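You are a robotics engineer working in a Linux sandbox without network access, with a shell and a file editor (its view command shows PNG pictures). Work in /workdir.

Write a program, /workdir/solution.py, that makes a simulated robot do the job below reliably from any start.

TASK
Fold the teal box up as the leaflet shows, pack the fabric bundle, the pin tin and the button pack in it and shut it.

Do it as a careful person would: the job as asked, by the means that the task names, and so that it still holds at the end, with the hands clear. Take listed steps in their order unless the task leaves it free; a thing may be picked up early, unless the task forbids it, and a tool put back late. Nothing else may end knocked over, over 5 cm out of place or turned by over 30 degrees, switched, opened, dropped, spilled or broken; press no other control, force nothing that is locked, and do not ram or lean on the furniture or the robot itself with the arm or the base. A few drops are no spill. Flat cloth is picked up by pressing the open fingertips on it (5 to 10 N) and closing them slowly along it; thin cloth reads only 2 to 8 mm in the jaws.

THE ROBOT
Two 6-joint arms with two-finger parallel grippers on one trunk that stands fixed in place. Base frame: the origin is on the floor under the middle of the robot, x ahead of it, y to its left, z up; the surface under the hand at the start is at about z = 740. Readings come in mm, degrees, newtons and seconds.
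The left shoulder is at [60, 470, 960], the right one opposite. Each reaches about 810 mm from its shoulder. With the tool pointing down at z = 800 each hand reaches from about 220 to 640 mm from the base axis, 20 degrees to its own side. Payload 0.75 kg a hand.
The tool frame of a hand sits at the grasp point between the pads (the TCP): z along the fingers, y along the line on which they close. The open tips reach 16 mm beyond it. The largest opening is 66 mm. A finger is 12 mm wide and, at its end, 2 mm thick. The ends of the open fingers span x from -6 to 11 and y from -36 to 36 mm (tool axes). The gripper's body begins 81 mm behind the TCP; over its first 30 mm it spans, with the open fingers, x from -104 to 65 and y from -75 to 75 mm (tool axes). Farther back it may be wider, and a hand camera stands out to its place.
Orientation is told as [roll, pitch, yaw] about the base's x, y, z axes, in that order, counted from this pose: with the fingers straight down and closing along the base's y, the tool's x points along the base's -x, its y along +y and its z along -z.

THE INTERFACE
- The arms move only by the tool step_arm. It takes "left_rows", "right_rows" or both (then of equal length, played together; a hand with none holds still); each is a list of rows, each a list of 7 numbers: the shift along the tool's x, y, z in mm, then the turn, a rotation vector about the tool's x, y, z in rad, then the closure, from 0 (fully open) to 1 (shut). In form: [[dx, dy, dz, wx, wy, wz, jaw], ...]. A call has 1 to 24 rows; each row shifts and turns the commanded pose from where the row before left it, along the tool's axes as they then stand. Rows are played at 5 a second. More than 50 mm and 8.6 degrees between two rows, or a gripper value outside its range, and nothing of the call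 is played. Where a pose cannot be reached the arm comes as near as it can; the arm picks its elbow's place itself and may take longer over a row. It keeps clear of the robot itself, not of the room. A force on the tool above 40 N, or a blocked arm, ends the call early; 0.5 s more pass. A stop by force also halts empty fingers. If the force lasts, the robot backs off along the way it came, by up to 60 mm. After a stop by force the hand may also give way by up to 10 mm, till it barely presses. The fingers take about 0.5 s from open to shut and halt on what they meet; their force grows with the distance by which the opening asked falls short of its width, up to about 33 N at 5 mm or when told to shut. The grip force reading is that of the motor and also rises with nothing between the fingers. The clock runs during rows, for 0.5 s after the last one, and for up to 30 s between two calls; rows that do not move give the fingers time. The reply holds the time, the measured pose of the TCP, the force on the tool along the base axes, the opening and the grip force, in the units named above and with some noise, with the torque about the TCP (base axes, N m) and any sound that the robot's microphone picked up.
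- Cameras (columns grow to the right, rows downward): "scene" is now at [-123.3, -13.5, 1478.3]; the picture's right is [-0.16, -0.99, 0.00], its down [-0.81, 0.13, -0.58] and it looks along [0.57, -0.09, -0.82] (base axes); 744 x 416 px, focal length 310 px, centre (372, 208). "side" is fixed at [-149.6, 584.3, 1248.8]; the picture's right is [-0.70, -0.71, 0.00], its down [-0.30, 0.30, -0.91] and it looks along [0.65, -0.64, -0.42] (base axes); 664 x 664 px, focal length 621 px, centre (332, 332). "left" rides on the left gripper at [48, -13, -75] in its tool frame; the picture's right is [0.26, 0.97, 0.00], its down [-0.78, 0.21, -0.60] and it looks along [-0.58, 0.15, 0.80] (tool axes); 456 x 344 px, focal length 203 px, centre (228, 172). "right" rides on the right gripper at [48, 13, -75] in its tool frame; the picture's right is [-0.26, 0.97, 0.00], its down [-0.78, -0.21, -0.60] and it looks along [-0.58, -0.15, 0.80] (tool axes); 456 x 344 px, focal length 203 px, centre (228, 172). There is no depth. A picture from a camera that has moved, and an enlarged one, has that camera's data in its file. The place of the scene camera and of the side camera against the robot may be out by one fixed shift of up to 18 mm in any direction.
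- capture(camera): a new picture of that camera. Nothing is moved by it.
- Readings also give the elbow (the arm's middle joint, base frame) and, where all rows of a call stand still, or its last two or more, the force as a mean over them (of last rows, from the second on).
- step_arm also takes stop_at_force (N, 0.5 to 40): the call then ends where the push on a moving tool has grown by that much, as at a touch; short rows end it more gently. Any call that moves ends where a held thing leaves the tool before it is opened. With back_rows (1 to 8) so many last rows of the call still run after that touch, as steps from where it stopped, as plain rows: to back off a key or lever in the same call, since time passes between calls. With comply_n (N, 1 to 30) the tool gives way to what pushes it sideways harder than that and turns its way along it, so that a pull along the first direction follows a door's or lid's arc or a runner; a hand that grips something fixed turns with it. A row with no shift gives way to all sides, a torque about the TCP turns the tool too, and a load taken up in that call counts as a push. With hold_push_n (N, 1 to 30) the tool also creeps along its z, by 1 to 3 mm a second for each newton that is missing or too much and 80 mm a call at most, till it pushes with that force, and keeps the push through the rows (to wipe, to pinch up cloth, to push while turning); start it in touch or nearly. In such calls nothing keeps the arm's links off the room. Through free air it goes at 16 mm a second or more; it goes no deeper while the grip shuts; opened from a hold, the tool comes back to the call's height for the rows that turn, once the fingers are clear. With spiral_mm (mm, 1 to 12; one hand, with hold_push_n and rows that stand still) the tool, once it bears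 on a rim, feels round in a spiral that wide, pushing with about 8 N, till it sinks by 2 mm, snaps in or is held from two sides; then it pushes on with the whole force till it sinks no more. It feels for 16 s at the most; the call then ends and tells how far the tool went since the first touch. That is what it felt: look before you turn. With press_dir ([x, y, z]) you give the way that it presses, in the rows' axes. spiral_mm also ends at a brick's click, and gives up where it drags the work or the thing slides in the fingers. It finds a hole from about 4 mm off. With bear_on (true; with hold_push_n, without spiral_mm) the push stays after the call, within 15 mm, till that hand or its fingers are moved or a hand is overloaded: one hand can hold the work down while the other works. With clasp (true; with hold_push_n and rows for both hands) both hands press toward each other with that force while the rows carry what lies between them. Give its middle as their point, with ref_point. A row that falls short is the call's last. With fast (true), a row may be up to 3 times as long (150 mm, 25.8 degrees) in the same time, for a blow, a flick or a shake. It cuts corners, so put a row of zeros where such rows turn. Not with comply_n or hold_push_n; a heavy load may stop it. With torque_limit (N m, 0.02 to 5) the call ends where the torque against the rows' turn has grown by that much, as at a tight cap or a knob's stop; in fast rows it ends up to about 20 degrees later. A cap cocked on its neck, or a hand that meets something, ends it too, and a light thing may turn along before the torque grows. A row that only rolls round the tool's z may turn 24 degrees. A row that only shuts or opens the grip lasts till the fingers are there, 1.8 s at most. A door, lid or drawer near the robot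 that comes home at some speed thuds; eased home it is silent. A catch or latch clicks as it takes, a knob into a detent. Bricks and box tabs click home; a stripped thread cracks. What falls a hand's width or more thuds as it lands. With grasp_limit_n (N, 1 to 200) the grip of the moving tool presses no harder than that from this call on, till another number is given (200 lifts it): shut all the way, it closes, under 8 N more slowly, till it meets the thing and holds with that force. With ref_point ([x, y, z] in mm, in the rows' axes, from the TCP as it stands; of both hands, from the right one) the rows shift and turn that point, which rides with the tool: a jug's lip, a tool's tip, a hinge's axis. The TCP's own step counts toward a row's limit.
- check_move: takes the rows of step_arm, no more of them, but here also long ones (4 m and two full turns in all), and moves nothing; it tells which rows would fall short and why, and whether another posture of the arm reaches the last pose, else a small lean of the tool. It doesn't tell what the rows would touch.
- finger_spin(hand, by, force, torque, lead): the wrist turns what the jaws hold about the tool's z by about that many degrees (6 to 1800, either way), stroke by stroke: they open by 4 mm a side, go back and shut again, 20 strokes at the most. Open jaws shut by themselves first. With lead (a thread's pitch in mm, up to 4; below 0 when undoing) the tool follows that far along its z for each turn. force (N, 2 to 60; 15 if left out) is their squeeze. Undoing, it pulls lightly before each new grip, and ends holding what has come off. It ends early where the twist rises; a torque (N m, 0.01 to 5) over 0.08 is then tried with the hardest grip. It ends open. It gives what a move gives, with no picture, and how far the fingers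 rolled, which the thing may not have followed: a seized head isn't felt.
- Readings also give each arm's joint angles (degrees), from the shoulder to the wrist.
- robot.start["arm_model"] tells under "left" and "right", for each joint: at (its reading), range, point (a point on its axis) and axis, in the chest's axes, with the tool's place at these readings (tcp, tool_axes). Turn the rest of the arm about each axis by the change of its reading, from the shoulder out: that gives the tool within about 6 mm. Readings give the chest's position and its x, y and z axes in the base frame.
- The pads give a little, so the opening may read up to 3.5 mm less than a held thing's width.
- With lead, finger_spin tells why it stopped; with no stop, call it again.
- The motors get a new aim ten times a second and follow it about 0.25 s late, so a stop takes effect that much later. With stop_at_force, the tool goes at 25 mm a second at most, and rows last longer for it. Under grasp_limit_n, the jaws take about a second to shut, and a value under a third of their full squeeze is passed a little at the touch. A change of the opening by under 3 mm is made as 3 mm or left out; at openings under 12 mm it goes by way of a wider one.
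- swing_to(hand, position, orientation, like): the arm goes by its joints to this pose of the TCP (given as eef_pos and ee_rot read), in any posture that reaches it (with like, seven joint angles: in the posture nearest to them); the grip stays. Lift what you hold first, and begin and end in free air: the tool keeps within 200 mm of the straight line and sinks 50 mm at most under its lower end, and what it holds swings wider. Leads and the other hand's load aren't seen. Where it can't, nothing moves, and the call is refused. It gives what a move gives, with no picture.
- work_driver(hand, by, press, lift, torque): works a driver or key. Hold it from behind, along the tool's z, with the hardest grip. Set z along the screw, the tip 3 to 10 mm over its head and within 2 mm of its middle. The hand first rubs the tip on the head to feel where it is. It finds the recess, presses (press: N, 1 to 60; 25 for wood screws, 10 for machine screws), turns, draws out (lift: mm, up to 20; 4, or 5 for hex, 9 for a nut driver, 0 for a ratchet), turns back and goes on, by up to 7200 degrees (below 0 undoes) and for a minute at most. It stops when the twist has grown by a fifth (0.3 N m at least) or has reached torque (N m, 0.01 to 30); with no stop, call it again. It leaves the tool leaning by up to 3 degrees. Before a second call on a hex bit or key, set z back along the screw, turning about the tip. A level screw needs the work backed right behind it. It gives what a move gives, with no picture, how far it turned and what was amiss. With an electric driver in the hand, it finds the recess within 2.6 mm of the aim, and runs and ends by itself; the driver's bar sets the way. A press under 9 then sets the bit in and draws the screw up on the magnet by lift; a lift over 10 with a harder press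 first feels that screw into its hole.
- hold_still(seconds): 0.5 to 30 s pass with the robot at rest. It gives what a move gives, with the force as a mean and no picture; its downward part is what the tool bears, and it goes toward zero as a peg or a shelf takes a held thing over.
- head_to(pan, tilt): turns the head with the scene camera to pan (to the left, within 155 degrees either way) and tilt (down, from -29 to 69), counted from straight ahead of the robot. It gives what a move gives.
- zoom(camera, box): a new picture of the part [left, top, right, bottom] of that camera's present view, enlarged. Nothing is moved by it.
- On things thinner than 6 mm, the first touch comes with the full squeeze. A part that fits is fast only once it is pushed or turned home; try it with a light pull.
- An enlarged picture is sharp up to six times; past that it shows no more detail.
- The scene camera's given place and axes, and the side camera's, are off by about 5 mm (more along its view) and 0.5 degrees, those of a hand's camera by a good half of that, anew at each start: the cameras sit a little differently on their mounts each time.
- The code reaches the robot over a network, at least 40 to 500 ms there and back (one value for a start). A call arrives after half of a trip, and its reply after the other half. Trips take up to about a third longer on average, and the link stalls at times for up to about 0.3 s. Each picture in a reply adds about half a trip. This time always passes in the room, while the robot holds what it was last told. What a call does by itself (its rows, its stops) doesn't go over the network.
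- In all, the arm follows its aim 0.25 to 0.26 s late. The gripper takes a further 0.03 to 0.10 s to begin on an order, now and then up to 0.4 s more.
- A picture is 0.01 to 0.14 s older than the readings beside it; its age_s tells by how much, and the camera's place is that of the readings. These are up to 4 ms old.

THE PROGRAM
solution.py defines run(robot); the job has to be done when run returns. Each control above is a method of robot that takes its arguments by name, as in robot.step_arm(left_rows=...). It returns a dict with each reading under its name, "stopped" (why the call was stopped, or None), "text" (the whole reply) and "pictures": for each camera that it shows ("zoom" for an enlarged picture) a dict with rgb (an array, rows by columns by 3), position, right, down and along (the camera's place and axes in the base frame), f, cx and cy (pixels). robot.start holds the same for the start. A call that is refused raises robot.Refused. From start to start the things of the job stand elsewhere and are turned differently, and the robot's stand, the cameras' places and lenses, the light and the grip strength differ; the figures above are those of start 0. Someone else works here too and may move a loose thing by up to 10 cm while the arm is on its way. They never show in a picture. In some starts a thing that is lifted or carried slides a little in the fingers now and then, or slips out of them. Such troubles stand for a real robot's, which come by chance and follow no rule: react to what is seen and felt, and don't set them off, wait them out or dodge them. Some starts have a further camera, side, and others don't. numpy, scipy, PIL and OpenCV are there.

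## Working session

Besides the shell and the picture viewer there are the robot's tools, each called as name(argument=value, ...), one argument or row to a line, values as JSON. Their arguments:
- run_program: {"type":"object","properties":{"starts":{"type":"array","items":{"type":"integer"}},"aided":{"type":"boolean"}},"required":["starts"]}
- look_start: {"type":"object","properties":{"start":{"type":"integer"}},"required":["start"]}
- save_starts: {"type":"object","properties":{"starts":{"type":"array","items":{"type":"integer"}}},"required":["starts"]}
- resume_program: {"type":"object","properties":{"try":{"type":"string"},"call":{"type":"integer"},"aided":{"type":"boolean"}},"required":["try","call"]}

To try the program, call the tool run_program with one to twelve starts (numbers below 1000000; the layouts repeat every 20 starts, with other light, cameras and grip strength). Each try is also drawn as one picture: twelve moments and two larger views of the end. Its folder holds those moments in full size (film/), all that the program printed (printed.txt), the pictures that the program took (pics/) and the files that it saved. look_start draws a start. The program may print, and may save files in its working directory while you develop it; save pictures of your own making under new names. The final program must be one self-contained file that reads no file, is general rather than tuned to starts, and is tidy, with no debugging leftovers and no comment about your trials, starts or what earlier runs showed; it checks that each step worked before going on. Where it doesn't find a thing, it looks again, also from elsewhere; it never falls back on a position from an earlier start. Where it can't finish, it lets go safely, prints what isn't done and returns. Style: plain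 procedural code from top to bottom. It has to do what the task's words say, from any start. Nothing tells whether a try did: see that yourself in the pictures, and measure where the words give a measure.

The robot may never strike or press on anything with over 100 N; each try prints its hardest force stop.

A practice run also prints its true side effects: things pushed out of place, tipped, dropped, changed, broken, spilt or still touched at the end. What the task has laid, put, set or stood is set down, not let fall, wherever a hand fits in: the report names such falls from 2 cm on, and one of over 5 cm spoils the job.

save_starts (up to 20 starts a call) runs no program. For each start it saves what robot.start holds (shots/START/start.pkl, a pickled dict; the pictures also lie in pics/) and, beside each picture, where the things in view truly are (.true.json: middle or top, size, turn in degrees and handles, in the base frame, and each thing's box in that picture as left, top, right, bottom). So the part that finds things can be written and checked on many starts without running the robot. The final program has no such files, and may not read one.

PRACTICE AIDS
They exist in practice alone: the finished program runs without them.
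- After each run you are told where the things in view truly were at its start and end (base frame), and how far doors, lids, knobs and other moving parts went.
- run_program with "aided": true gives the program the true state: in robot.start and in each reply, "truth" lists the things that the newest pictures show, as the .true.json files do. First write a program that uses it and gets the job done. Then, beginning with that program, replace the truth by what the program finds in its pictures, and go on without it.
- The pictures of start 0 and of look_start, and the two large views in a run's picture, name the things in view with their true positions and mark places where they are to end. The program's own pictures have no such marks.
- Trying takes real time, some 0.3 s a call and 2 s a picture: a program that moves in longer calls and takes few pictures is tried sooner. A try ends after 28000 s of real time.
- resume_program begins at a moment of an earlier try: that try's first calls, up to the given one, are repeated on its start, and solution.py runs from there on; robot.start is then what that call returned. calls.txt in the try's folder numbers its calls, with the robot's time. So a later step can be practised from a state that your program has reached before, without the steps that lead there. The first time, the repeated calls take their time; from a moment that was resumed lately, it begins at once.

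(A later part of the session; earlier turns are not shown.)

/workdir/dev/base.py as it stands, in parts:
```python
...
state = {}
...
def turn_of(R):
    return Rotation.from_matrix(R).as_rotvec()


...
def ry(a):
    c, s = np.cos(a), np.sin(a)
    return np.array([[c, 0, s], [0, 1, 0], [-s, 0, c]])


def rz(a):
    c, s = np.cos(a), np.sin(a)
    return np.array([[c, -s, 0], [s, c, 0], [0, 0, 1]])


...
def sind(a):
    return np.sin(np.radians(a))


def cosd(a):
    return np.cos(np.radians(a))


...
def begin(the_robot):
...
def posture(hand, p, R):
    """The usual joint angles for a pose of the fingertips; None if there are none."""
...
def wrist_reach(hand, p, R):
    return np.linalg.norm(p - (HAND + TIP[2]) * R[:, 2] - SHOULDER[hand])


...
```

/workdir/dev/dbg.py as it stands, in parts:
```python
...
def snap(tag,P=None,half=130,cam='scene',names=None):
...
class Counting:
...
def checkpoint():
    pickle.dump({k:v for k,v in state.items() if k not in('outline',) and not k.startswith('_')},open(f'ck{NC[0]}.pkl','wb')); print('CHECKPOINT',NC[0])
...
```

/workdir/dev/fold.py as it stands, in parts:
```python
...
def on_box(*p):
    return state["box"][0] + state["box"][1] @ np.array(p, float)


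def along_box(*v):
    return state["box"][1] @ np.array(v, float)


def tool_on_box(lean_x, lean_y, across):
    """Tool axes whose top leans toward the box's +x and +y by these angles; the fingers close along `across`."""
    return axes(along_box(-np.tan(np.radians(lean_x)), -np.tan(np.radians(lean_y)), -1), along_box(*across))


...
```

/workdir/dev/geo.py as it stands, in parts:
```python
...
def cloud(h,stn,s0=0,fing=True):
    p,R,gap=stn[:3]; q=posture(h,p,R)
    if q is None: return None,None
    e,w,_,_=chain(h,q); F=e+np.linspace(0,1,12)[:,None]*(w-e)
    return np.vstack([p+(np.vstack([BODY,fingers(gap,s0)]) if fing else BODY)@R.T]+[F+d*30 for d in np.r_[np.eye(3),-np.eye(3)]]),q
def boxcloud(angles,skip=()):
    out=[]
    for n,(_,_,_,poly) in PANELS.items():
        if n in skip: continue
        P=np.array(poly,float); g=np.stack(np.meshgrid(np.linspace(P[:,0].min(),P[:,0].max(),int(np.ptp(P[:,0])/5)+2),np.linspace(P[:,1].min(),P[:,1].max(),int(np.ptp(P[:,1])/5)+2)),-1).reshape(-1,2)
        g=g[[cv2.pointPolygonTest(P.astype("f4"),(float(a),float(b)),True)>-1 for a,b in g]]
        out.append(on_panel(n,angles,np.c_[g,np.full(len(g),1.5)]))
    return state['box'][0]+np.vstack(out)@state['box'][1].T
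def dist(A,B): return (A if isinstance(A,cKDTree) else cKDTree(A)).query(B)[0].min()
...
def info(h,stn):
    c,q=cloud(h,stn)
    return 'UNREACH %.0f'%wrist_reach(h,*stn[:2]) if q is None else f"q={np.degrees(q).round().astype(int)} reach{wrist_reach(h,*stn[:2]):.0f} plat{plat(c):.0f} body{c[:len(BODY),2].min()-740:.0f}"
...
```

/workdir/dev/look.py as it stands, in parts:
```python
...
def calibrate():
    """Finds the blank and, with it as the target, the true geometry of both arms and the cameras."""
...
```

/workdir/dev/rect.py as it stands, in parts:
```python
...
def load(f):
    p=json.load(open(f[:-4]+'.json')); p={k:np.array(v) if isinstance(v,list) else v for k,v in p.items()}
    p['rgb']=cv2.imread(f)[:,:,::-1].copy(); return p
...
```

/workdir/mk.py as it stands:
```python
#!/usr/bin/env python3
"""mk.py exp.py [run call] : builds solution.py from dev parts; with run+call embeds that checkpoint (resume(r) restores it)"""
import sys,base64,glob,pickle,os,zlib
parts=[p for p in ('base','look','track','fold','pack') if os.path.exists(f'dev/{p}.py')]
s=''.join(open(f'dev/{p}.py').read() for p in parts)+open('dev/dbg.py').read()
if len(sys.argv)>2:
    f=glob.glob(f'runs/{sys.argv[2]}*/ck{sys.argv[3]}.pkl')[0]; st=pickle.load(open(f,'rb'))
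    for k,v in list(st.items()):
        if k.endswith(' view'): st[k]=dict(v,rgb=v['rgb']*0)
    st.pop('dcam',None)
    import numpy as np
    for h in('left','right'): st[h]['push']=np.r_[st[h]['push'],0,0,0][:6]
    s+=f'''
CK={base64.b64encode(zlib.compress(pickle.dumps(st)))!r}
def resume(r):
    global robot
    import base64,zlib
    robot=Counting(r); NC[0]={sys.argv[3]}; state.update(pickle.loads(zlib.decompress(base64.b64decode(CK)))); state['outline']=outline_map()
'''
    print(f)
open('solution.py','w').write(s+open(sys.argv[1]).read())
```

```bash
cd /workdir; cat dev/track.py dev/fold.py dev/dbg.py dev/e7.py; cat dev/fake.py; cat dev/geo.py
```

```text
# ---------------------------------------------------------------- the box as it is being folded

def mirrored(half):
    return half + [(-x, y) for x, y in reversed(half)]


# name: (panel it hangs on, a point of its crease, the way from the crease into the panel, outline), all on the flat blank
PANELS = {
    "floor": (None, None, None, mirrored([(81.5, -86.6), (81.5, 86.5)])),
    "front": ("floor", (0, -86.6), (0, -1), mirrored([(83, -137.8), (83, -86.6)])),
    "top": ("front", (0, -137.8), (0, -1), mirrored([(78.6, -144.4), (78.6, -137.8)])),
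    "inner": ("top", (0, -144.4), (0, -1), mirrored([(75.7, -193), (78.3, -144.4)])),
    "back": ("floor", (0, 86.5), (0, 1), mirrored([(81.5, 86.5), (81.5, 137.4)])),
    "lid": ("back", (0, 137.4), (0, 1), mirrored([(77.2, 137.4), (77.2, 300.8)])),
    "flap": ("lid", (0, 300.8), (0, 1), mirrored([(72.3, 300.8), (60.7, 343.8)])),
}
for sign, where in ((1, "near"), (-1, "far")):
    for name, parent, crease, way, corners in (
            ("side", "floor", (81.5, 0), (1, 0), [(81.5, -84), (132.5, -84), (132.5, 84), (81.5, 84)]),
            ("front ear", where + " side", (0, -83.2), (0, -1), [(85, -84), (85, -143), (120.3, -143), (130.3, -123), (130.3, -84)]),
            ("back ear", where + " side", (0, 83.2), (0, 1), [(85, 84), (130.3, 84), (130.3, 121.4), (120.3, 141.7), (85, 141.7)]),
            ("wing", "lid", (77.2, 0), (1, 0), [(77.2, 143.6), (91.8, 149), (111.8, 175), (120, 191.6), (120, 277.4), (77.2, 293.8)])):
        PANELS[f"{where} {name}"] = (parent, (sign * crease[0], crease[1]), (sign * way[0], way[1]), [(sign * x, y) for x, y in corners])


def panel_frame(name, angles):
    """Turn and shift that carry points of the flat blank to where the panel is, in the box's frame."""
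    parent, crease, way, _ = PANELS[name]
    if parent is None:
        return np.eye(3), np.zeros(3)
    R, shift = panel_frame(parent, angles)
    crease = np.r_[crease, CARD / 2]
    fold = turn(np.radians(angles.get(name, 0.0)) * np.array([way[1], -way[0], 0]))
    return R @ fold, shift + R @ (crease - fold @ crease)


def on_panel(name, angles, point):
    R, shift = panel_frame(name, angles)
    return np.asarray(point, float) @ R.T + shift

# ---------------------------------------------------------------- folding

SIDE_HINGE = 81.5
WALL = 51.0
HOLD = 24.0


def on_box(*p):
    return state["box"][0] + state["box"][1] @ np.array(p, float)


def along_box(*v):
    return state["box"][1] @ np.array(v, float)


def tool_on_box(lean_x, lean_y, across):
    """Tool axes whose top leans toward the box's +x and +y by these angles; the fingers close along `across`."""
    return axes(along_box(-np.tan(np.radians(lean_x)), -np.tan(np.radians(lean_y)), -1), along_box(*across))


def lifted(station, by):
    return (station[0] + [0, 0, by], *station[1:3])


def hold_station(hand, x, y, lean=28, roll=0, gap=30):
    p = on_box(x, y, CARD)
    return p + [0, 0, 5 * sind(lean)], leaning(hand, p, lean, roll), gap


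def hold_down(hand, station, force=HOLD):
    move(**{hand: [station, (*station, np.array([0, 0, -force]))]}, speed=8)


def let_up(hand, by=80):
    p, R = tip(hand)
    move(**{hand: [(p, R, state[hand]["gap"]), (p + [0, 0, by], R, state[hand]["gap"])]}, speed=25)


def press_on(hand, most=14, within=1.5, tries=4):
    """Adds force until the fingertips reach their goal against a crease; False if they don't."""
    for _ in range(tries):
        if np.linalg.norm(tip(hand)[0] - goal(hand)[0]) < within:
            return True
        force = state[hand]["push"] + 0.9 * felt_force(hand)
        move(**{hand: [(*goal(hand)[:3], force * min(1, most / np.linalg.norm(force)))] * 2})
    return np.linalg.norm(tip(hand)[0] - goal(hand)[0]) < 2 * within


def fold_side(side):
    hand = "right" if side > 0 else "left"
    y = 40 * side
    upright = tool_on_box(0, 12 if side > 0 else -18, (side, 0, 0))
    hinge = along_box(0, -side, 0)
    low = 5 * abs(along_box(0, 1, 0) @ upright[:, 2])

    def fingers(inside, tilt, gap, down=0, moment=0, jaw=None, z=0):
        R = turn(np.radians(tilt) * hinge) @ upright
        out = R[:, 1] * gap / 2
        force = np.array([0, 0, -down])
        return on_box(side * (SIDE_HINGE - inside), y, CARD + low + z) + out, R, gap if jaw is None else jaw, force, np.cross(-out, force) + moment * hinge

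    def span(inside, tilt):
        return inside * cosd(tilt) + np.sqrt(WALL ** 2 - (inside * sind(tilt)) ** 2)

    move(**{hand: fingers(11, -3.5, 66, z=70)}, swing=True)
    move(**{hand: fingers(11, -3.5, 66, z=12)}, within=1)
    move(**{hand: fingers(11, -3.5, 66, 3, z=-1)}, speed=4); show('down',hand)
    move(**{hand: fingers(9, -3.5, 60, 3, z=-1)}, speed=1); show('near',hand)
    move(**{hand: fingers(9, -3.5, 60, HOLD)}); show('press',hand)
    move(**{hand: [fingers(9, -3.5, 60, HOLD, jaw=0)] * 4}, grasp_limit_n=13); show('grip',hand); snap('',cam=hand)
    for a in (5,18,35):
        move(**{hand: fingers(9, a, span(9, a), HOLD, 250, jaw=0)}, swivel=1 if a<10 else 3); show(f'a{a}',hand); snap('',cam=hand)
    move(**{hand: [fingers(9, 35, 66, 10), fingers(9, -2, 66, 10)]}); show('back',hand); snap('',cam=hand)
    move(**{hand: fingers(9, -2, 56, HOLD)})
    move(**{hand: [fingers(9, -2, 54, HOLD, jaw=0)] * 4}); show('grip',hand); snap('',cam=hand)
    move(**{hand: fingers(9, 25, 46, HOLD, 250, jaw=0)}, swivel=3); show('a25',hand); snap('',cam=hand)
    move(**{hand: [fingers(9, 25, 56, 10), fingers(9, -2, 56, 10)]}); show('back',hand); snap('',cam=hand)
    move(**{hand: [fingers(9, -2, 50, HOLD), fingers(9, 0, 14, HOLD, 250)]}, speed=2); show('shut',hand); snap('',cam=hand)
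    for a in (20,30):
        move(**{hand: fingers(9, a, 14, HOLD, 250)}, swivel=3); show(f'a{a}',hand); snap('',cam=hand)
        move(**{hand: fingers(9, 10, 40, 5)}, speed=4); snap('rel',cam=hand)
    let_up(hand)
import pickle
np.set_printoptions(precision=1, suppress=True, linewidth=200)
CAL={13:{'right':([-0.82,0.11,0.07,3.3,3.66,-0.91],[14.62,-2.97,2.17],[-4.2,-1.8,0,0,0,0]),'left':([-0.22,0.08,-0.1,1.75,1.08,1.04],[0.87,-2.68,-1.63],[0.9,-2.3,-1.5,0,0,0])}}
def setcal(n):
    for h,(o,s,m) in CAL[n].items(): state[h].update(offset=np.radians(o),shift=np.array(s,float),mount=np.array(m,float))
def dproj(pic,P):
    d=np.array(P,float)-pic['position']; z=d@pic['along']
    return np.stack([pic['cx']+pic['f']*(d@pic['right'])/z,pic['cy']+pic['f']*(d@pic['down'])/z],-1)
TRUE={}
def snap(tag,P=None,half=130,cam='scene',names=None):
    P=state['box'][0] if P is None else P
    if cam in HANDS: r=robot.capture(camera=cam)
    else:
        if cam not in state.setdefault('dcam',{}):
            state['dcam'][cam]=robot.start['pictures'][cam] if cam in robot.start.get('pictures',{}) else robot.capture(camera=cam)['pictures'][cam]
        pic=state['dcam'][cam]; u,v=dproj(pic,P); H,W=pic['rgb'].shape[:2]
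        s=half*pic['f']/np.linalg.norm(np.array(P)-pic['position'])
        r=robot.zoom(camera=cam,box=[int(max(0,u-s*W/H)),int(max(0,v-s)),int(min(W,u+s*W/H)),int(min(H,v+s))])
    out=[]
    for t in r.get('truth',[]):
        TRUE[t['name']]=t
        if t['name']=='teal box': out.insert(0,f"box {t['centre']} y{t['yaw']} t{t['tilt']}")
        elif 'now' in t and abs(t['now'])>1: out.append(''.join(w[0] for w in t['name'].split()[2:]).upper()+f"={t['now']:.0f}")
    print(f"[{NC[0]}] {tag}:",*out)
    return r
def truebox():
    t=TRUE['teal box']; state['box']=(np.array([*t['centre'][:2],740.]),rz(np.radians(t['yaw'])))
def show(tag,*hs):
    c,B=state.get('box',(np.zeros(3),np.eye(3)))
    for h in hs or HANDS:
        p,R=tip(h); g=goal(h)
        print(f"[{NC[0]}] {tag} {h[0]} p={B.T@(p-c)} e={B.T@(p-g[0])} r={np.degrees(B.T@turn_of(R@g[1].T))} F={B.T@np.array(state['reply'][h+'_wrist_force'])} w={state['reply'][h+'_width']}/{state['reply'][h+'_grip_force']}", *[l for l in state['reply']['text'].split('\n') if 'sound' in l or 'click' in l or 'heard' in l])
NC=[0]
class Counting:
    def __init__(s,r): s.r=r; s.start=r.start; s.Refused=r.Refused
    def __getattr__(s,k):
        f=getattr(s.r,k)
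        def g(**kw):
            o=f(**kw); NC[0]+=1; return o
        return g
def checkpoint():
    pickle.dump({k:v for k,v in state.items() if k not in('outline',) and not k.startswith('_')},open(f'ck{NC[0]}.pkl','wb')); print('CHECKPOINT',NC[0])
def W(*p): return state['box'][0]+state['box'][1]@np.array(p,float)
def Dv(*p): return state['box'][1]@np.array(p,float)
def run(r):
    resume(r); take('right')
    hp=W(-25,-30,3); out=unit((hp-SHOULDER['left'])*[1,1,0])
    RL=axes(out*sind(60)+[0,0,-cosd(60)],np.cross([0,0,1],out))
    Y=20; t=18; gap=50
    R0=axes(Dv(-sind(t),0,-cosd(t)),Dv(1,0,0)); sg=np.sign(R0[:,0]@Dv(0,1,0))
    def f(th,roll=0,H=0,T=0,rad=51,yaw=4,dz=0,D=0):
        R=rz(np.radians(-yaw))@R0@ry(np.radians(-roll*sg))
        o,u=Dv(cosd(th),0,sind(th)),Dv(-sind(th),0,cosd(th))
        A=W(81.5,Y,0.5+dz)+rad*o
        return (A-R[:,1]*gap/2+sg*5*R[:,0],R,gap,T*u-H*o-[0,0,D])
    print(state['box'][1].T@f(0,30)[1][:,2])
    def z(tag):
        show(tag,'right'); r=robot.zoom(camera='right',box=BOX); print('   ',[t['now'] for t in r['truth'] if t['name']=='teal box right side'],[(t['centre'],t['yaw']) for t in r['truth'] if t['name']=='teal box'])
    move(left=(hp+[0,0,30],RL,30),right=f(0,rad=58,dz=30),within=1,swing=True)
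    pic=take('right'); u,v=project(pic,tip('right')[0]+R0[:,1]*gap/2); BOX=[int(u-57),int(v-43),int(u+57),int(v+43)]
    move(left=[(hp+[0,0,4],RL,30),(hp+[0,0,4],RL,30,np.array([0,0,-24.]))],speed=8)
    move(right=f(0,rad=58,D=2),speed=5)
    move(right=[f(0,H=2,D=2),f(0,H=5,D=1)],speed=2); z('push')
    move(right=f(6,H=5,T=3),speed=1); z('lift')
    move(right=f(7,15,H=5,T=3.5),swivel=3); z('roll15')
    move(right=f(9,30,H=5,T=4,yaw=0),swivel=3); z('roll30')
    for th in (16,30,50):
        move(right=f(th,30,H=4,T=6,yaw=0),speed=2); z(f'th{th}')
    checkpoint()
    move(right=f(50,30,rad=65,yaw=0),speed=4); z('rel')
    if [t['now'] for t in robot.capture(camera='right')['truth'] if t['name']=='teal box right side'][0]<10: return
    move(right=f(30,30,rad=58,yaw=0),speed=6)
    for th in (70,90,105,120):
        move(right=f(th,30,T=6,rad=46,yaw=0),speed=4); press_on('right',16); z(f'th{th}'); print('   ff',state['box'][1].T@state['right']['push'][:3])
        move(right=f(th-40,30,rad=46,yaw=0),speed=6); z('rel')
    note(robot.hold_still(seconds=15)); z('wait')
"""python3 dev/fake.py : dry run of solution.py's run() with perfect tracking; prints reach/singularity/clearance per move"""
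import numpy as np, sys, traceback
from scipy.spatial import cKDTree
G={'__name__':'x'}; exec(open('/workdir/solution.py').read(),G); st=G['state']
def grid(*r): return np.stack(np.meshgrid(*[np.linspace(a,b,max(2,int(abs(b-a)/8)+1)) for a,b in r]),-1).reshape(-1,3)
BODY=np.vstack([grid((-32,28),(-75,75),(-97,-125)),grid((-110,-62),(-22,22),(-105,-150)),grid((-62,-30),(-12,12),(-110,-130)),grid((-30,30),(-32,32),(-125,-235))])
def cloud(h,q,gap):
    p,R=G['tip_pose'](h,q); pts=[BODY,grid((40,62),(-22,22),(-85,-110))]
    for s in np.arange(0,98,6):
        w=min(5+.37*s,29); a=gap/2+.07*s; b=gap/2+min(2+.45*s,29)
        for sg in(1,-1): pts.append(grid((-w,w),(sg*a,sg*b),(-s,-s)))
    P=p+np.vstack(pts)@R.T
    e,w,_,_=G['chain'](h,q); F=e+np.linspace(0,1,12)[:,None]*(w-e)
    return np.vstack([P]+[F+d*30 for d in np.r_[np.eye(3),-np.eye(3)]])
n=[0]
def play(tracks,**o):
    L=len(next(iter(tracks.values()))); m={h:[999,0,9999,0,999] for h in tracks}; dm=999
    for k in range(L):
        for h,t in tracks.items():
            q,gap,push=t[k]; dq=np.degrees(np.abs(q-st[h]['goal']).max()); st[h].update(goal=q,q=q,gap=gap,push=push)
            p,R=G['tip_pose'](h,q); a=m[h]; a[0]=min(a[0],abs(np.degrees(q[4]))); a[1]=max(a[1],G['wrist_reach'](h,p,R)); a[3]=max(a[3],dq)
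        if k%3==0 or k==L-1:
            C={h:cloud(h,st[h]['q'],st[h]['gap']) for h in G['HANDS']}
            dm=min(dm,cKDTree(C['left']).query(C['right'][::2])[0].min())
            for h in tracks:
                c=C[h]; m[h][2]=min(m[h][2],np.maximum(c[:,0]-180,c[:,2]-830).min()); m[h][4]=min(m[h][4],c[:len(BODY),2].min()-740)
    n[0]+=1+(L-1)//24
    f=[x for x in traceback.extract_stack() if x.filename=='<string>' and x.name not in('move','settle')]
    bad=dm<25 or any(a[0]<14 or a[1]>585 or a[2]<15 or a[3]>14 or a[4]<30 for a in m.values())
    if bad or '-v' in sys.argv: print('!' if bad else ' ',f[-1].name,f[-1].lineno,f'n{L} apart{dm:.0f}',*[f"| {h[0]} q4>{a[0]:.0f} reach{a[1]:.0f} plat{a[2]:.0f} dq{a[3]:.0f} body{a[4]:.0f} q={np.degrees(st[h]['q']).round().astype(int)}" for h,a in m.items()])
class Rb:
    start={}; Refused=Exception
    def __getattr__(s,k): return lambda **kw: st['reply']
G['play']=play; G['FAKE']=True
for k in('snap','show','checkpoint','learn_friction','note','truebox','take','locate'): G[k]=lambda *a,**k:None
G['print']=lambda *a,**k:None
G['run'](Rb()); print('calls',n[0])
"""offline geometry helper: from geo import * (uses solution.py build)"""
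import numpy as np, itertools
from scipy.spatial import cKDTree
exec(''.join(open(f'/workdir/dev/{p}.py').read() for p in('base','look','track','fold')))
np.set_printoptions(precision=1,suppress=True,linewidth=200)
for h in HANDS: state[h]=dict(offset=np.zeros(6),shift=np.zeros(3))
state['box']=blank_frame(SPOT)
def grid(*r): return np.stack(np.meshgrid(*[np.linspace(a,b,max(2,int(abs(b-a)/10)+1)) for a,b in r]),-1).reshape(-1,3)
BODY=np.vstack([grid((-32,28),(-75,75),(-97,-125)),grid((-110,-62),(-22,22),(-105,-150)),grid((-62,-30),(-12,12),(-110,-130)),grid((-30,30),(-32,32),(-125,-235)),grid((40,62),(-22,22),(-85,-110))])
def fingers(gap,s0=0):
    pts=[]
    for s in np.arange(s0,98,6):
        w=min(5+.37*s,29); a=gap/2+.07*s; b=gap/2+min(2+.45*s,29)
        for sg in(1,-1): pts.append(grid((-w,w),(sg*a,sg*b),(-s,-s)))
    return np.vstack(pts)
def cloud(h,stn,s0=0,fing=True):
    p,R,gap=stn[:3]; q=posture(h,p,R)
    if q is None: return None,None
    e,w,_,_=chain(h,q); F=e+np.linspace(0,1,12)[:,None]*(w-e)
    return np.vstack([p+(np.vstack([BODY,fingers(gap,s0)]) if fing else BODY)@R.T]+[F+d*30 for d in np.r_[np.eye(3),-np.eye(3)]]),q
def boxcloud(angles,skip=()):
    out=[]
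    for n,(_,_,_,poly) in PANELS.items():
        if n in skip: continue
        P=np.array(poly,float); g=np.stack(np.meshgrid(np.linspace(P[:,0].min(),P[:,0].max(),int(np.ptp(P[:,0])/5)+2),np.linspace(P[:,1].min(),P[:,1].max(),int(np.ptp(P[:,1])/5)+2)),-1).reshape(-1,2)
        g=g[[cv2.pointPolygonTest(P.astype("f4"),(float(a),float(b)),True)>-1 for a,b in g]]
        out.append(on_panel(n,angles,np.c_[g,np.full(len(g),1.5)]))
    return state['box'][0]+np.vstack(out)@state['box'][1].T
def dist(A,B): return (A if isinstance(A,cKDTree) else cKDTree(A)).query(B)[0].min()
def plat(c): return np.maximum(c[:,0]-180,c[:,2]-830).min()
def info(h,stn):
    c,q=cloud(h,stn)
    return 'UNREACH %.0f'%wrist_reach(h,*stn[:2]) if q is None else f"q={np.degrees(q).round().astype(int)} reach{wrist_reach(h,*stn[:2]):.0f} plat{plat(c):.0f} body{c[:len(BODY),2].min()-740:.0f}"
def best_hold(holder,hand,stations,boxes,xs,ys,leans=(15,22,30),rolls=(-135,-90,-45,0,45,90,135),gap=30,top=5):
    A=cKDTree(np.vstack([cloud(hand,s)[0] for s in stations])); Bx=cKDTree(np.vstack([boxcloud(a,('floor',)) for a in boxes])); res=[]
    for x,y,l,r in itertools.product(xs,ys,leans,rolls):
        s=hold_station(holder,x,y,l,r,gap); c,q=cloud(holder,s,8)
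        if q is None or abs(q[4])<.3 or wrist_reach(holder,*s[:2])>580: continue
        d1,d2=dist(A,c),dist(Bx,c[c[:,2]>755]); res.append((min(d1/2,d2*1.3),x,y,l,r,round(d1),round(d2),round(np.degrees(q[4]))))
    for r in sorted(res,reverse=True)[:top]: print('  hold x,y,lean,roll',r[1:5],'apart,box,q4',r[5:])
```

```bash
cd /workdir; cat runs/019_start2/printed.txt; ls runs/019_start2 runs/019_start2/pics; cat mont.py
```

```text
[-0.3 -0.5 -0.8]
[53] push r p=[107.5  28.4   8.6] e=[-1.6  1.7  0.3] r=[0.  0.1 0.3] F=[19.3  0.4  5.6] w=50.2/4.4
    [-0.0] [([459.0, -90.0, 741.0], -150.0)]
[55] lift r p=[106.   29.1  12.5] e=[-2.9  2.5 -1.1] r=[0.4 0.5 1. ] F=[12.6 -0.7 -9.4] w=50.7/5.9
    [4.5] [([460.0, -90.0, 741.0], -150.0)]
[57] roll15 r p=[91.1 32.8 27.3] e=[-17.2   6.3  14.1] r=[-0.2  3.2 -1.6] F=[-1.5 -0.   1.6] w=48.9/0.1
    [0.8] [([460.0, -89.0, 741.0], -150.0)]
[59] roll30 r p=[90.6 28.2 26.2] e=[-16.8   3.9  12.4] r=[-1.7  1.8 -4.2] F=[ 9.  -1.2  4.6] w=48.9/0.1
    [0.8] [([460.0, -89.0, 741.0], -150.0)]
[61] th16 r p=[87.2 26.6 34.4] e=[-18.7   2.3  14.5] r=[-2.3  2.  -4.2] F=[ 2.1 -1.3 -6.1] w=48.9/0.1
    [0.8] [([460.0, -89.0, 741.0], -150.0)]
[63] th30 r p=[82.3 28.8 45.4] e=[-18.8   4.4  14.1] r=[-2.2  2.2 -4.5] F=[ 1.  -1.9 -6.2] w=48.9/0.0
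    [0.8] [([460.0, -89.0, 741.0], -150.0)]
[65] th50 r p=[71.6 30.8 56.6] e=[-18.1   6.4  11.7] r=[-1.7  2.2 -4.3] F=[ 2.2 -1.2 -7.7] w=48.9/0.0
    [0.8] [([460.0, -89.0, 741.0], -150.0)]
CHECKPOINT 66
[67] rel r p=[97.4 25.  57.5] e=[-1.4  0.7  1.8] r=[-0.5  0.1 -0.5] F=[-9.7  0.4 -6.2] w=48.9/0.1
    [0.8] [([460.0, -89.0, 741.0], -150.0)]
runs/019_start2:
calls.txt
ck66.pkl
film
film.png
pics
printed.txt
solution.py

runs/019_start2/pics:
056_zoom.json
056_zoom.png
057_right.json
057_right.png
064_right.json
064_right.png
070_zoom.json
070_zoom.png
072_zoom.json
072_zoom.png
075_zoom.json
075_zoom.png
077_zoom.json
077_zoom.png
079_zoom.json
079_zoom.png
082_zoom.json
082_zoom.png
084_zoom.json
084_zoom.png
086_zoom.json
086_zoom.png
087_right.json
087_right.png
import sys
from PIL import Image, ImageDraw
def mont(files, out, cols=2, scale=1.0, labels=None):
    ims=[Image.open(f).convert('RGB') for f in files]
    w=int(max(i.width for i in ims)*scale); h=int(max(i.height for i in ims)*scale)
    rows=(len(ims)+cols-1)//cols
    M=Image.new('RGB',(w*cols,h*rows))
    for k,i in enumerate(ims):
        i=i.resize((int(i.width*scale),int(i.height*scale)),Image.LANCZOS)
        ImageDraw.Draw(i).text((3,3),labels[k] if labels else files[k][-30:],fill=(255,255,0))
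        M.paste(i,((k%cols)*w,(k//cols)*h))
    M.save(out)
if __name__=='__main__':
    mont(sys.argv[4:],sys.argv[1],int(sys.argv[2]),float(sys.argv[3]))
```

View /workdir/start0/pics/000_side.png

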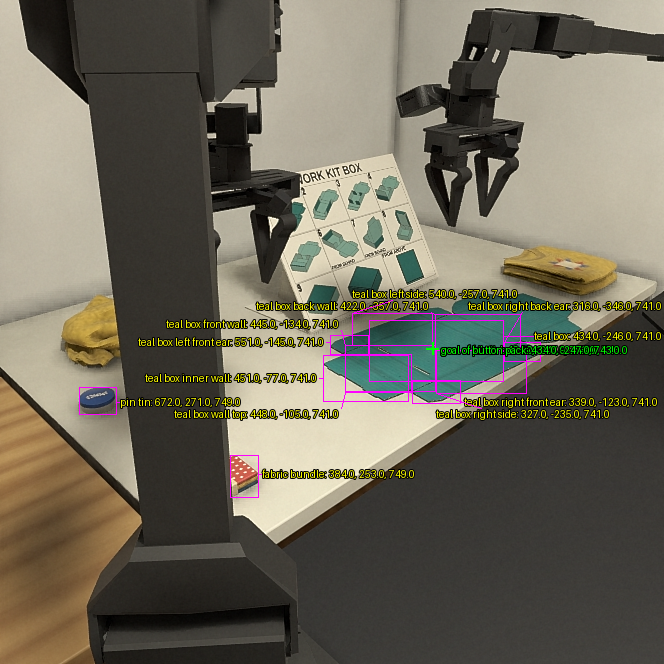

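```bash
cd /workdir; python3 mont.py /tmp/m.png 3 0.8 runs/019_start2/pics/064_right.png runs/019_start2/pics/070_zoom.png runs/019_start2/pics/072_zoom.png runs/019_start2/pics/075_zoom.png runs/019_start2/pics/077_zoom.png runs/019_start2/pics/087_right.png; cat runs/019_start2/calls.txt | tail -28
```

```text
42 76.8 s zoom
43 78.0 s zoom
44 78.4 s capture
45 83.0 s step_arm
46 84.2 s step_arm
47 85.4 s step_arm
48 86.5 s step_arm
49 87.7 s step_arm
50 88.0 s capture
51 91.1 s step_arm
52 93.3 s step_arm
53 95.1 s step_arm
54 95.3 s zoom
55 97.4 s step_arm
56 97.7 s zoom
57 99.6 s step_arm
58 99.8 s zoom
59 101.9 s step_arm
60 102.2 s zoom
61 103.9 s step_arm
62 104.2 s zoom
63 106.4 s step_arm
64 106.7 s zoom
65 109.4 s step_arm
66 109.7 s zoom
67 111.4 s step_arm
68 111.8 s zoom
69 112.2 s capture
```

View /tmp/m.png

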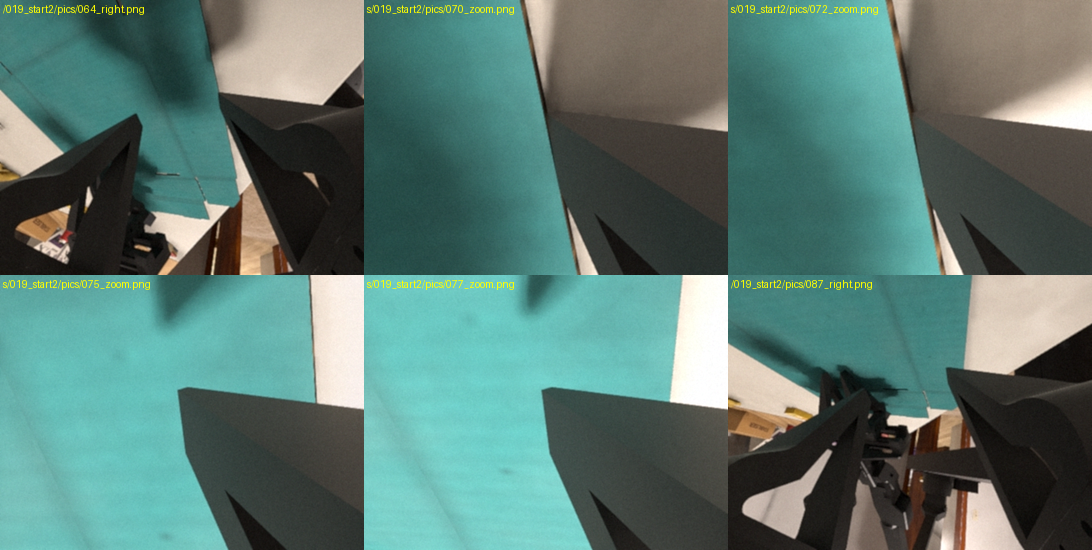

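```bash
cd /workdir
ls shots/0 shots/0/pics; python3 - <<'E'
import json,pickle,numpy as np,cv2
t=json.load(open('shots/0/pics/'+[f for f in __import__('os').listdir('shots/0/pics') if 'scene.true' in f][0]))
print([x['name'] for x in (t if isinstance(t,list) else t.get('things',t))])
tiles=[]
for s in range(20):
    st=pickle.load(open(f'shots/{s}/start.pkl','rb')); p=st['pictures']['scene']
    xs,ys=np.meshgrid(np.arange(800,150,-2.5),np.arange(550,-600,-2.5),indexing='ij')
    d=np.stack([xs,ys,740+0*xs],-1)-p['position']; z=d@p['along']
    u=p['cx']+p['f']*(d@p['right'])/z; v=p['cy']+p['f']*(d@p['down'])/z
    im=cv2.remap(p['rgb'],u.astype('f4'),v.astype('f4'),cv2.INTER_LINEAR)
    for x in(200,300,600): cv2.line(im,(0,int((800-x)/2.5)),(460,int((800-x)/2.5)),(255,0,255),1)
    H=np.array([(0,-196),(76,-196),(85,-143),(132,-143),(132,142),(120,280),(60,344),(0,344)]); H=np.r_[H,(H*[-1,1])[::-1]]
    a=np.radians(195); P=H@np.array([[np.cos(a),np.sin(a)],[-np.sin(a),np.cos(a)]])+[405,-25]
    cv2.polylines(im,[np.c_[(550-P[:,1])/2.5,(800-P[:,0])/2.5].astype('i4')],True,(255,255,0))
    cv2.putText(im,str(s),(5,20),0,.7,(255,0,0),2); tiles.append(im)
M=np.vstack([np.hstack(tiles[i*4:i*4+4]) for i in range(5)]); cv2.imwrite('/tmp/m.png',cv2.resize(M[...,::-1],None,fx=.85,fy=.85,interpolation=cv2.INTER_AREA))
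E
```

```text
shots/0:
pics
start.pkl

shots/0/pics:
000_left.json
000_left.png
000_left.true.json
000_right.json
000_right.png
000_right.true.json
000_scene.json
000_scene.png
000_scene.true.json
000_side.json
000_side.png
000_side.true.json
['teal box', 'fabric bundle', 'teal box inside', 'pin tin', 'button pack', 'teal box right front ear', 'teal box right side', 'teal box inner wall', 'teal box wall top', 'teal box front wall', 'teal box right back ear', 'teal box left front ear', 'teal box back wall', 'teal box left side']
```

View /tmp/m.png

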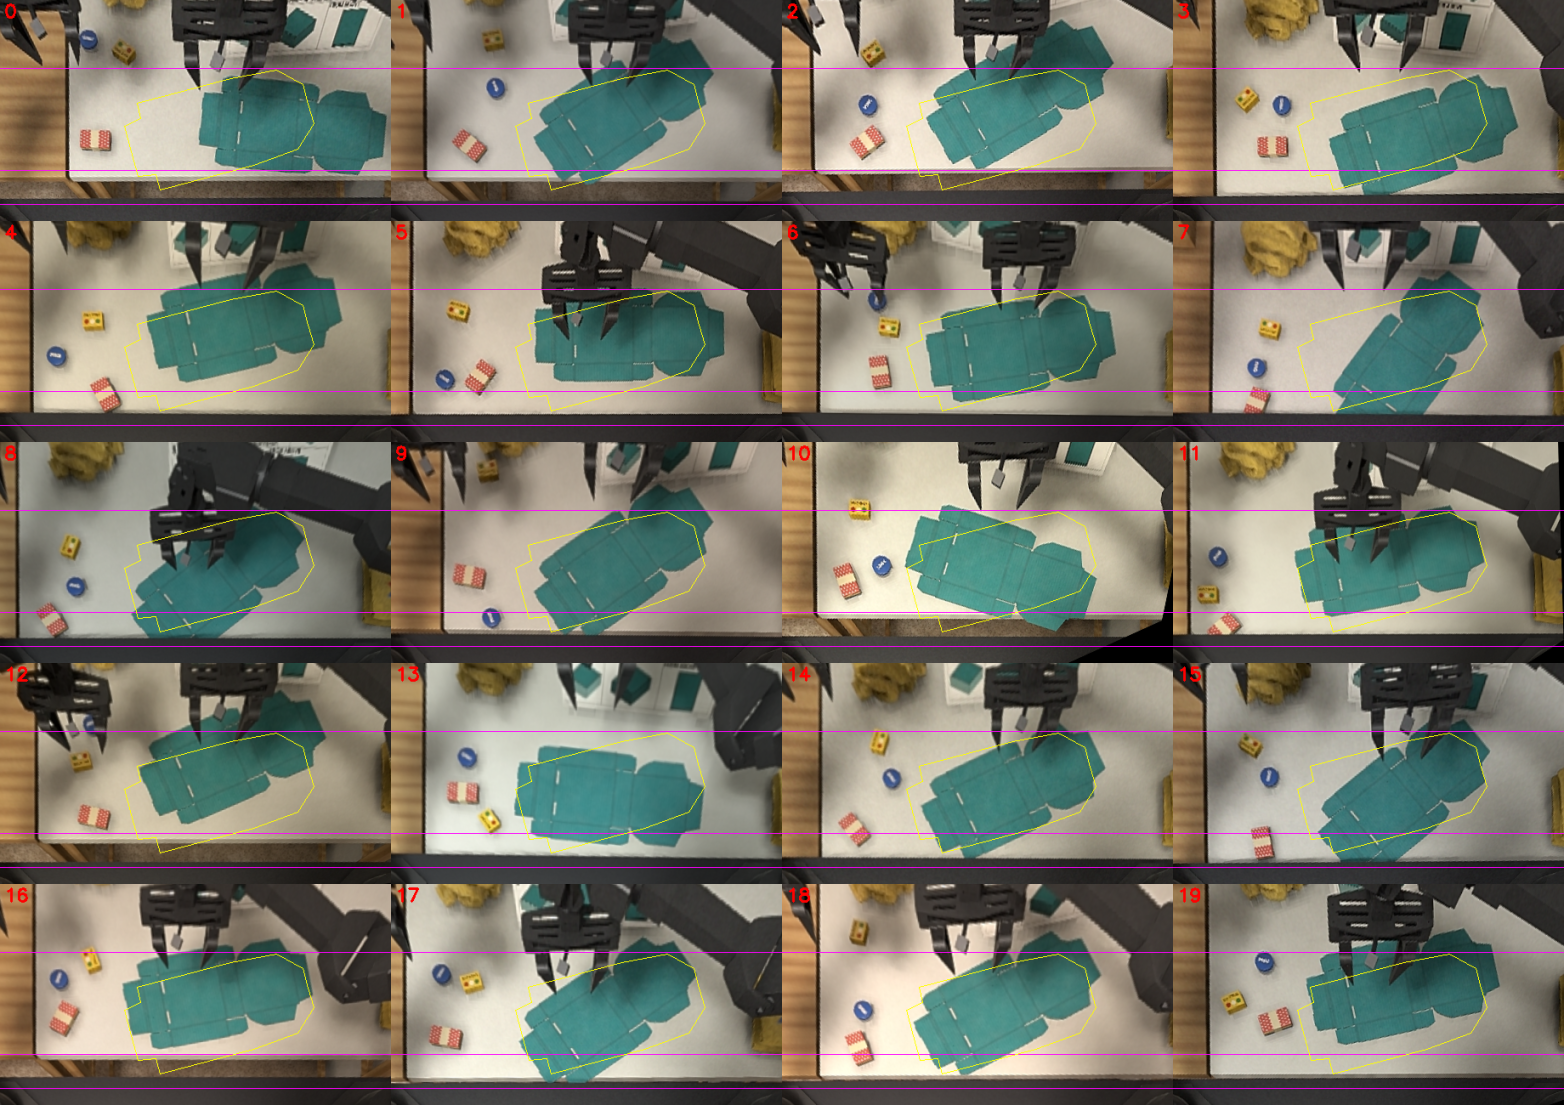

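```bash
cd /workdir; python3 - <<'E'
s=open('dev/fold.py').read()
s=s[:s.index('def fold_side')]
s+='''def finger_at(point, R, gap, outward, depth=0):
    """The station that has the inner face of the finger on the `outward` side at `point`, `depth` above its end."""
    side = np.sign(R[:, 1] @ outward)
    return point - side * R[:, 1] * (gap / 2 + 0.07 * depth) + depth * R[:, 2], R, gap


def facing(hand, p, R):
    """Of R and R rolled by half a turn, the one that keeps the wrist nearer to its middle."""
    both = [R, R @ rz(np.pi)]
    postures = [posture(hand, p, R) for R in both]
    return both[int(np.argmin([9 if q is None else abs(q[5]) for q in postures]))]
'''
open('dev/fold.py','w').write(s)
E
cat > dev/g2.py <<'E'
from geo import *
for name,hand,side,Y,ly in(('far','left',-1,-50,-30),('near','right',1,30,25)):
    for lx in (12,):
        R=facing(hand,on_box(side*132,Y,0),tool_on_box(side*lx,ly,(1,0,0)))
        sts=[]
        for th in(0,15,35):
            A=on_box(side*(-81.5+214*cosd(th)),Y,214*sind(th)+2); s=finger_at(A,R,50,along_box(side,0,0)); sts.append(s); print(name,th,info(hand,s),state['box'][1].T@R[:,0])
    other='right' if hand=='left' else 'left'
    c=boxcloud({}); P=(c-state['box'][0])@state['box'][1]; m=side*P[:,0]>-81; piv=np.array([-side*81.5,0,1.5])
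    P[m]=(P[m]-piv)@ry(np.radians(-side*38)).T+piv; Bx=cKDTree(state['box'][0]+P@state['box'][1].T)
    A=cKDTree(np.vstack([cloud(hand,s)[0] for s in sts]))
    for y in(-40,0,40):
      for lx,ly2 in((0,25),(10,25),(0,10),(10,10),(15,30),(0,35)):
        for across in((1,0,0),(0,1,0)):
          for flip in(0,1):
            p=on_box(-side*90,y,3); R=tool_on_box(-side*lx,-side*ly2,across)@rz(np.pi*flip)
            cl,q=cloud(other,(p,R,0),20)
            if q is None or abs(q[5])>2.3 or wrist_reach(other,p,R)>580: continue
            d=dist(Bx,cl[cl[:,2]>790])
            if d>25 and y==-side*40: print('  pin',y,lx,ly2,across,flip,info(other,(p,R,0)),'apart %.0f box %.0f'%(dist(A,cl),d))
E
cd dev; python3 g2.py
```

```text
far 0 q=[-34  56  64 -37  50  65] reach541 plat179 body44 [ 0.  -0.9 -0.5]
far 15 q=[-35  49  66 -34  53  61] reach536 plat198 body99 [ 0.  -0.9 -0.5]
far 35 q=[-38  39  71 -32  56  55] reach524 plat204 body167 [ 0.  -0.9 -0.5]
  pin 40 10 25 (1, 0, 0) 0 q=[ 48  33 111  48  21 -98] reach387 plat63 body50 apart 129 box 33
  pin 40 10 25 (1, 0, 0) 1 q=[ 48  33 112  50  20  79] reach387 plat63 body47 apart 135 box 33
  pin 40 10 25 (0, 1, 0) 1 q=[ 48  33 111  48  21 -13] reach387 plat78 body54 apart 122 box 31
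  pin 40 0 10 (1, 0, 0) 0 q=[ 52  37  96  12  41 -62] reach445 plat72 body76 apart 99 box 29
  pin 40 0 10 (1, 0, 0) 1 q=[ 51  37  97  12  41 117] reach445 plat73 body87 apart 102 box 29
  pin 40 10 10 (1, 0, 0) 0 q=[ 55  34 104   3  28 -52] reach416 plat53 body71 apart 110 box 35
  pin 40 10 10 (1, 0, 0) 1 q=[ 54  34 105   3  27 127] reach416 plat54 body79 apart 113 box 35
  pin 40 10 10 (0, 1, 0) 1 q=[ 54  34 104   3  28  36] reach416 plat70 body71 apart 97 box 35
  pin 40 15 30 (1, 0, 0) 0 q=[  48   32  116   79   17 -128] reach368 plat57 body39 apart 140 box 37
  pin 40 15 30 (1, 0, 0) 1 q=[ 47  32 117  81  17  49] reach368 plat58 body32 apart 148 box 37
  pin 40 15 30 (0, 1, 0) 0 q=[ 48  32 117  82  17 132] reach368 plat24 body41 apart 151 box 37
  pin 40 15 30 (0, 1, 0) 1 q=[ 47  32 116  79  17 -46] reach368 plat73 body42 apart 133 box 37
near 0 q=[ 51  31 116  55  16  77] reach372 plat40 body49 [ 0.  -0.9  0.4]
near 15 q=[ 50  23 114  36  23  96] reach379 plat53 body105 [ 0.  -0.9  0.4]
near 35 q=[ 48  18 105  25  36 107] reach416 plat99 body172 [ 0.  -0.9  0.4]
  pin -40 10 25 (1, 0, 0) 0 q=[ -38   56   63  -29   50 -124] reach548 plat178 body47 apart 119 box 33
  pin -40 10 25 (1, 0, 0) 1 q=[-38  57  61 -29  51  55] reach548 plat178 body50 apart 116 box 33
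  pin -40 10 25 (0, 1, 0) 1 q=[-38  57  61 -29  51 -39] reach548 plat177 body53 apart 127 box 32
  pin -40 0 10 (1, 0, 0) 1 q=[-44  61  48  -6  62  33] reach572 plat163 body76 apart 83 box 29
  pin -40 0 10 (0, 1, 0) 1 q=[-44  61  49  -6  62 -56] reach572 plat165 body83 apart 100 box 30
  pin -40 15 30 (1, 0, 0) 0 q=[ -36   57   64  -38   51 -115] reach546 plat173 body32 apart 132 box 37
  pin -40 15 30 (1, 0, 0) 1 q=[-36  57  62 -38  52  64] reach546 plat173 body39 apart 129 box 37
  pin -40 15 30 (0, 1, 0) 1 q=[-36  57  62 -38  52 -33] reach546 plat171 body41 apart 136 box 37
```

```bash
cd /workdir; cat dev/e5.py; cat > dev/e10.py <<'E'
def run(r):
    begin(Counting(r)); print(calibrate()); print(state['box'][0], np.degrees(turn_of(state['box'][1])))
    snap('cal',half=250); checkpoint()
E
python3 mk.py dev/e10.py
```

```text
def run(r):
    global robot
    begin(Counting(r))
    print(calibrate())
    for h in HANDS: print(h,np.degrees(state[h]['offset']),state[h]['shift'],state[h]['mount'][:3])
    print(state['box'][0],np.degrees(np.arctan2(state['box'][1][1,0],state['box'][1][0,0])))
    snap('cal'); checkpoint()
```

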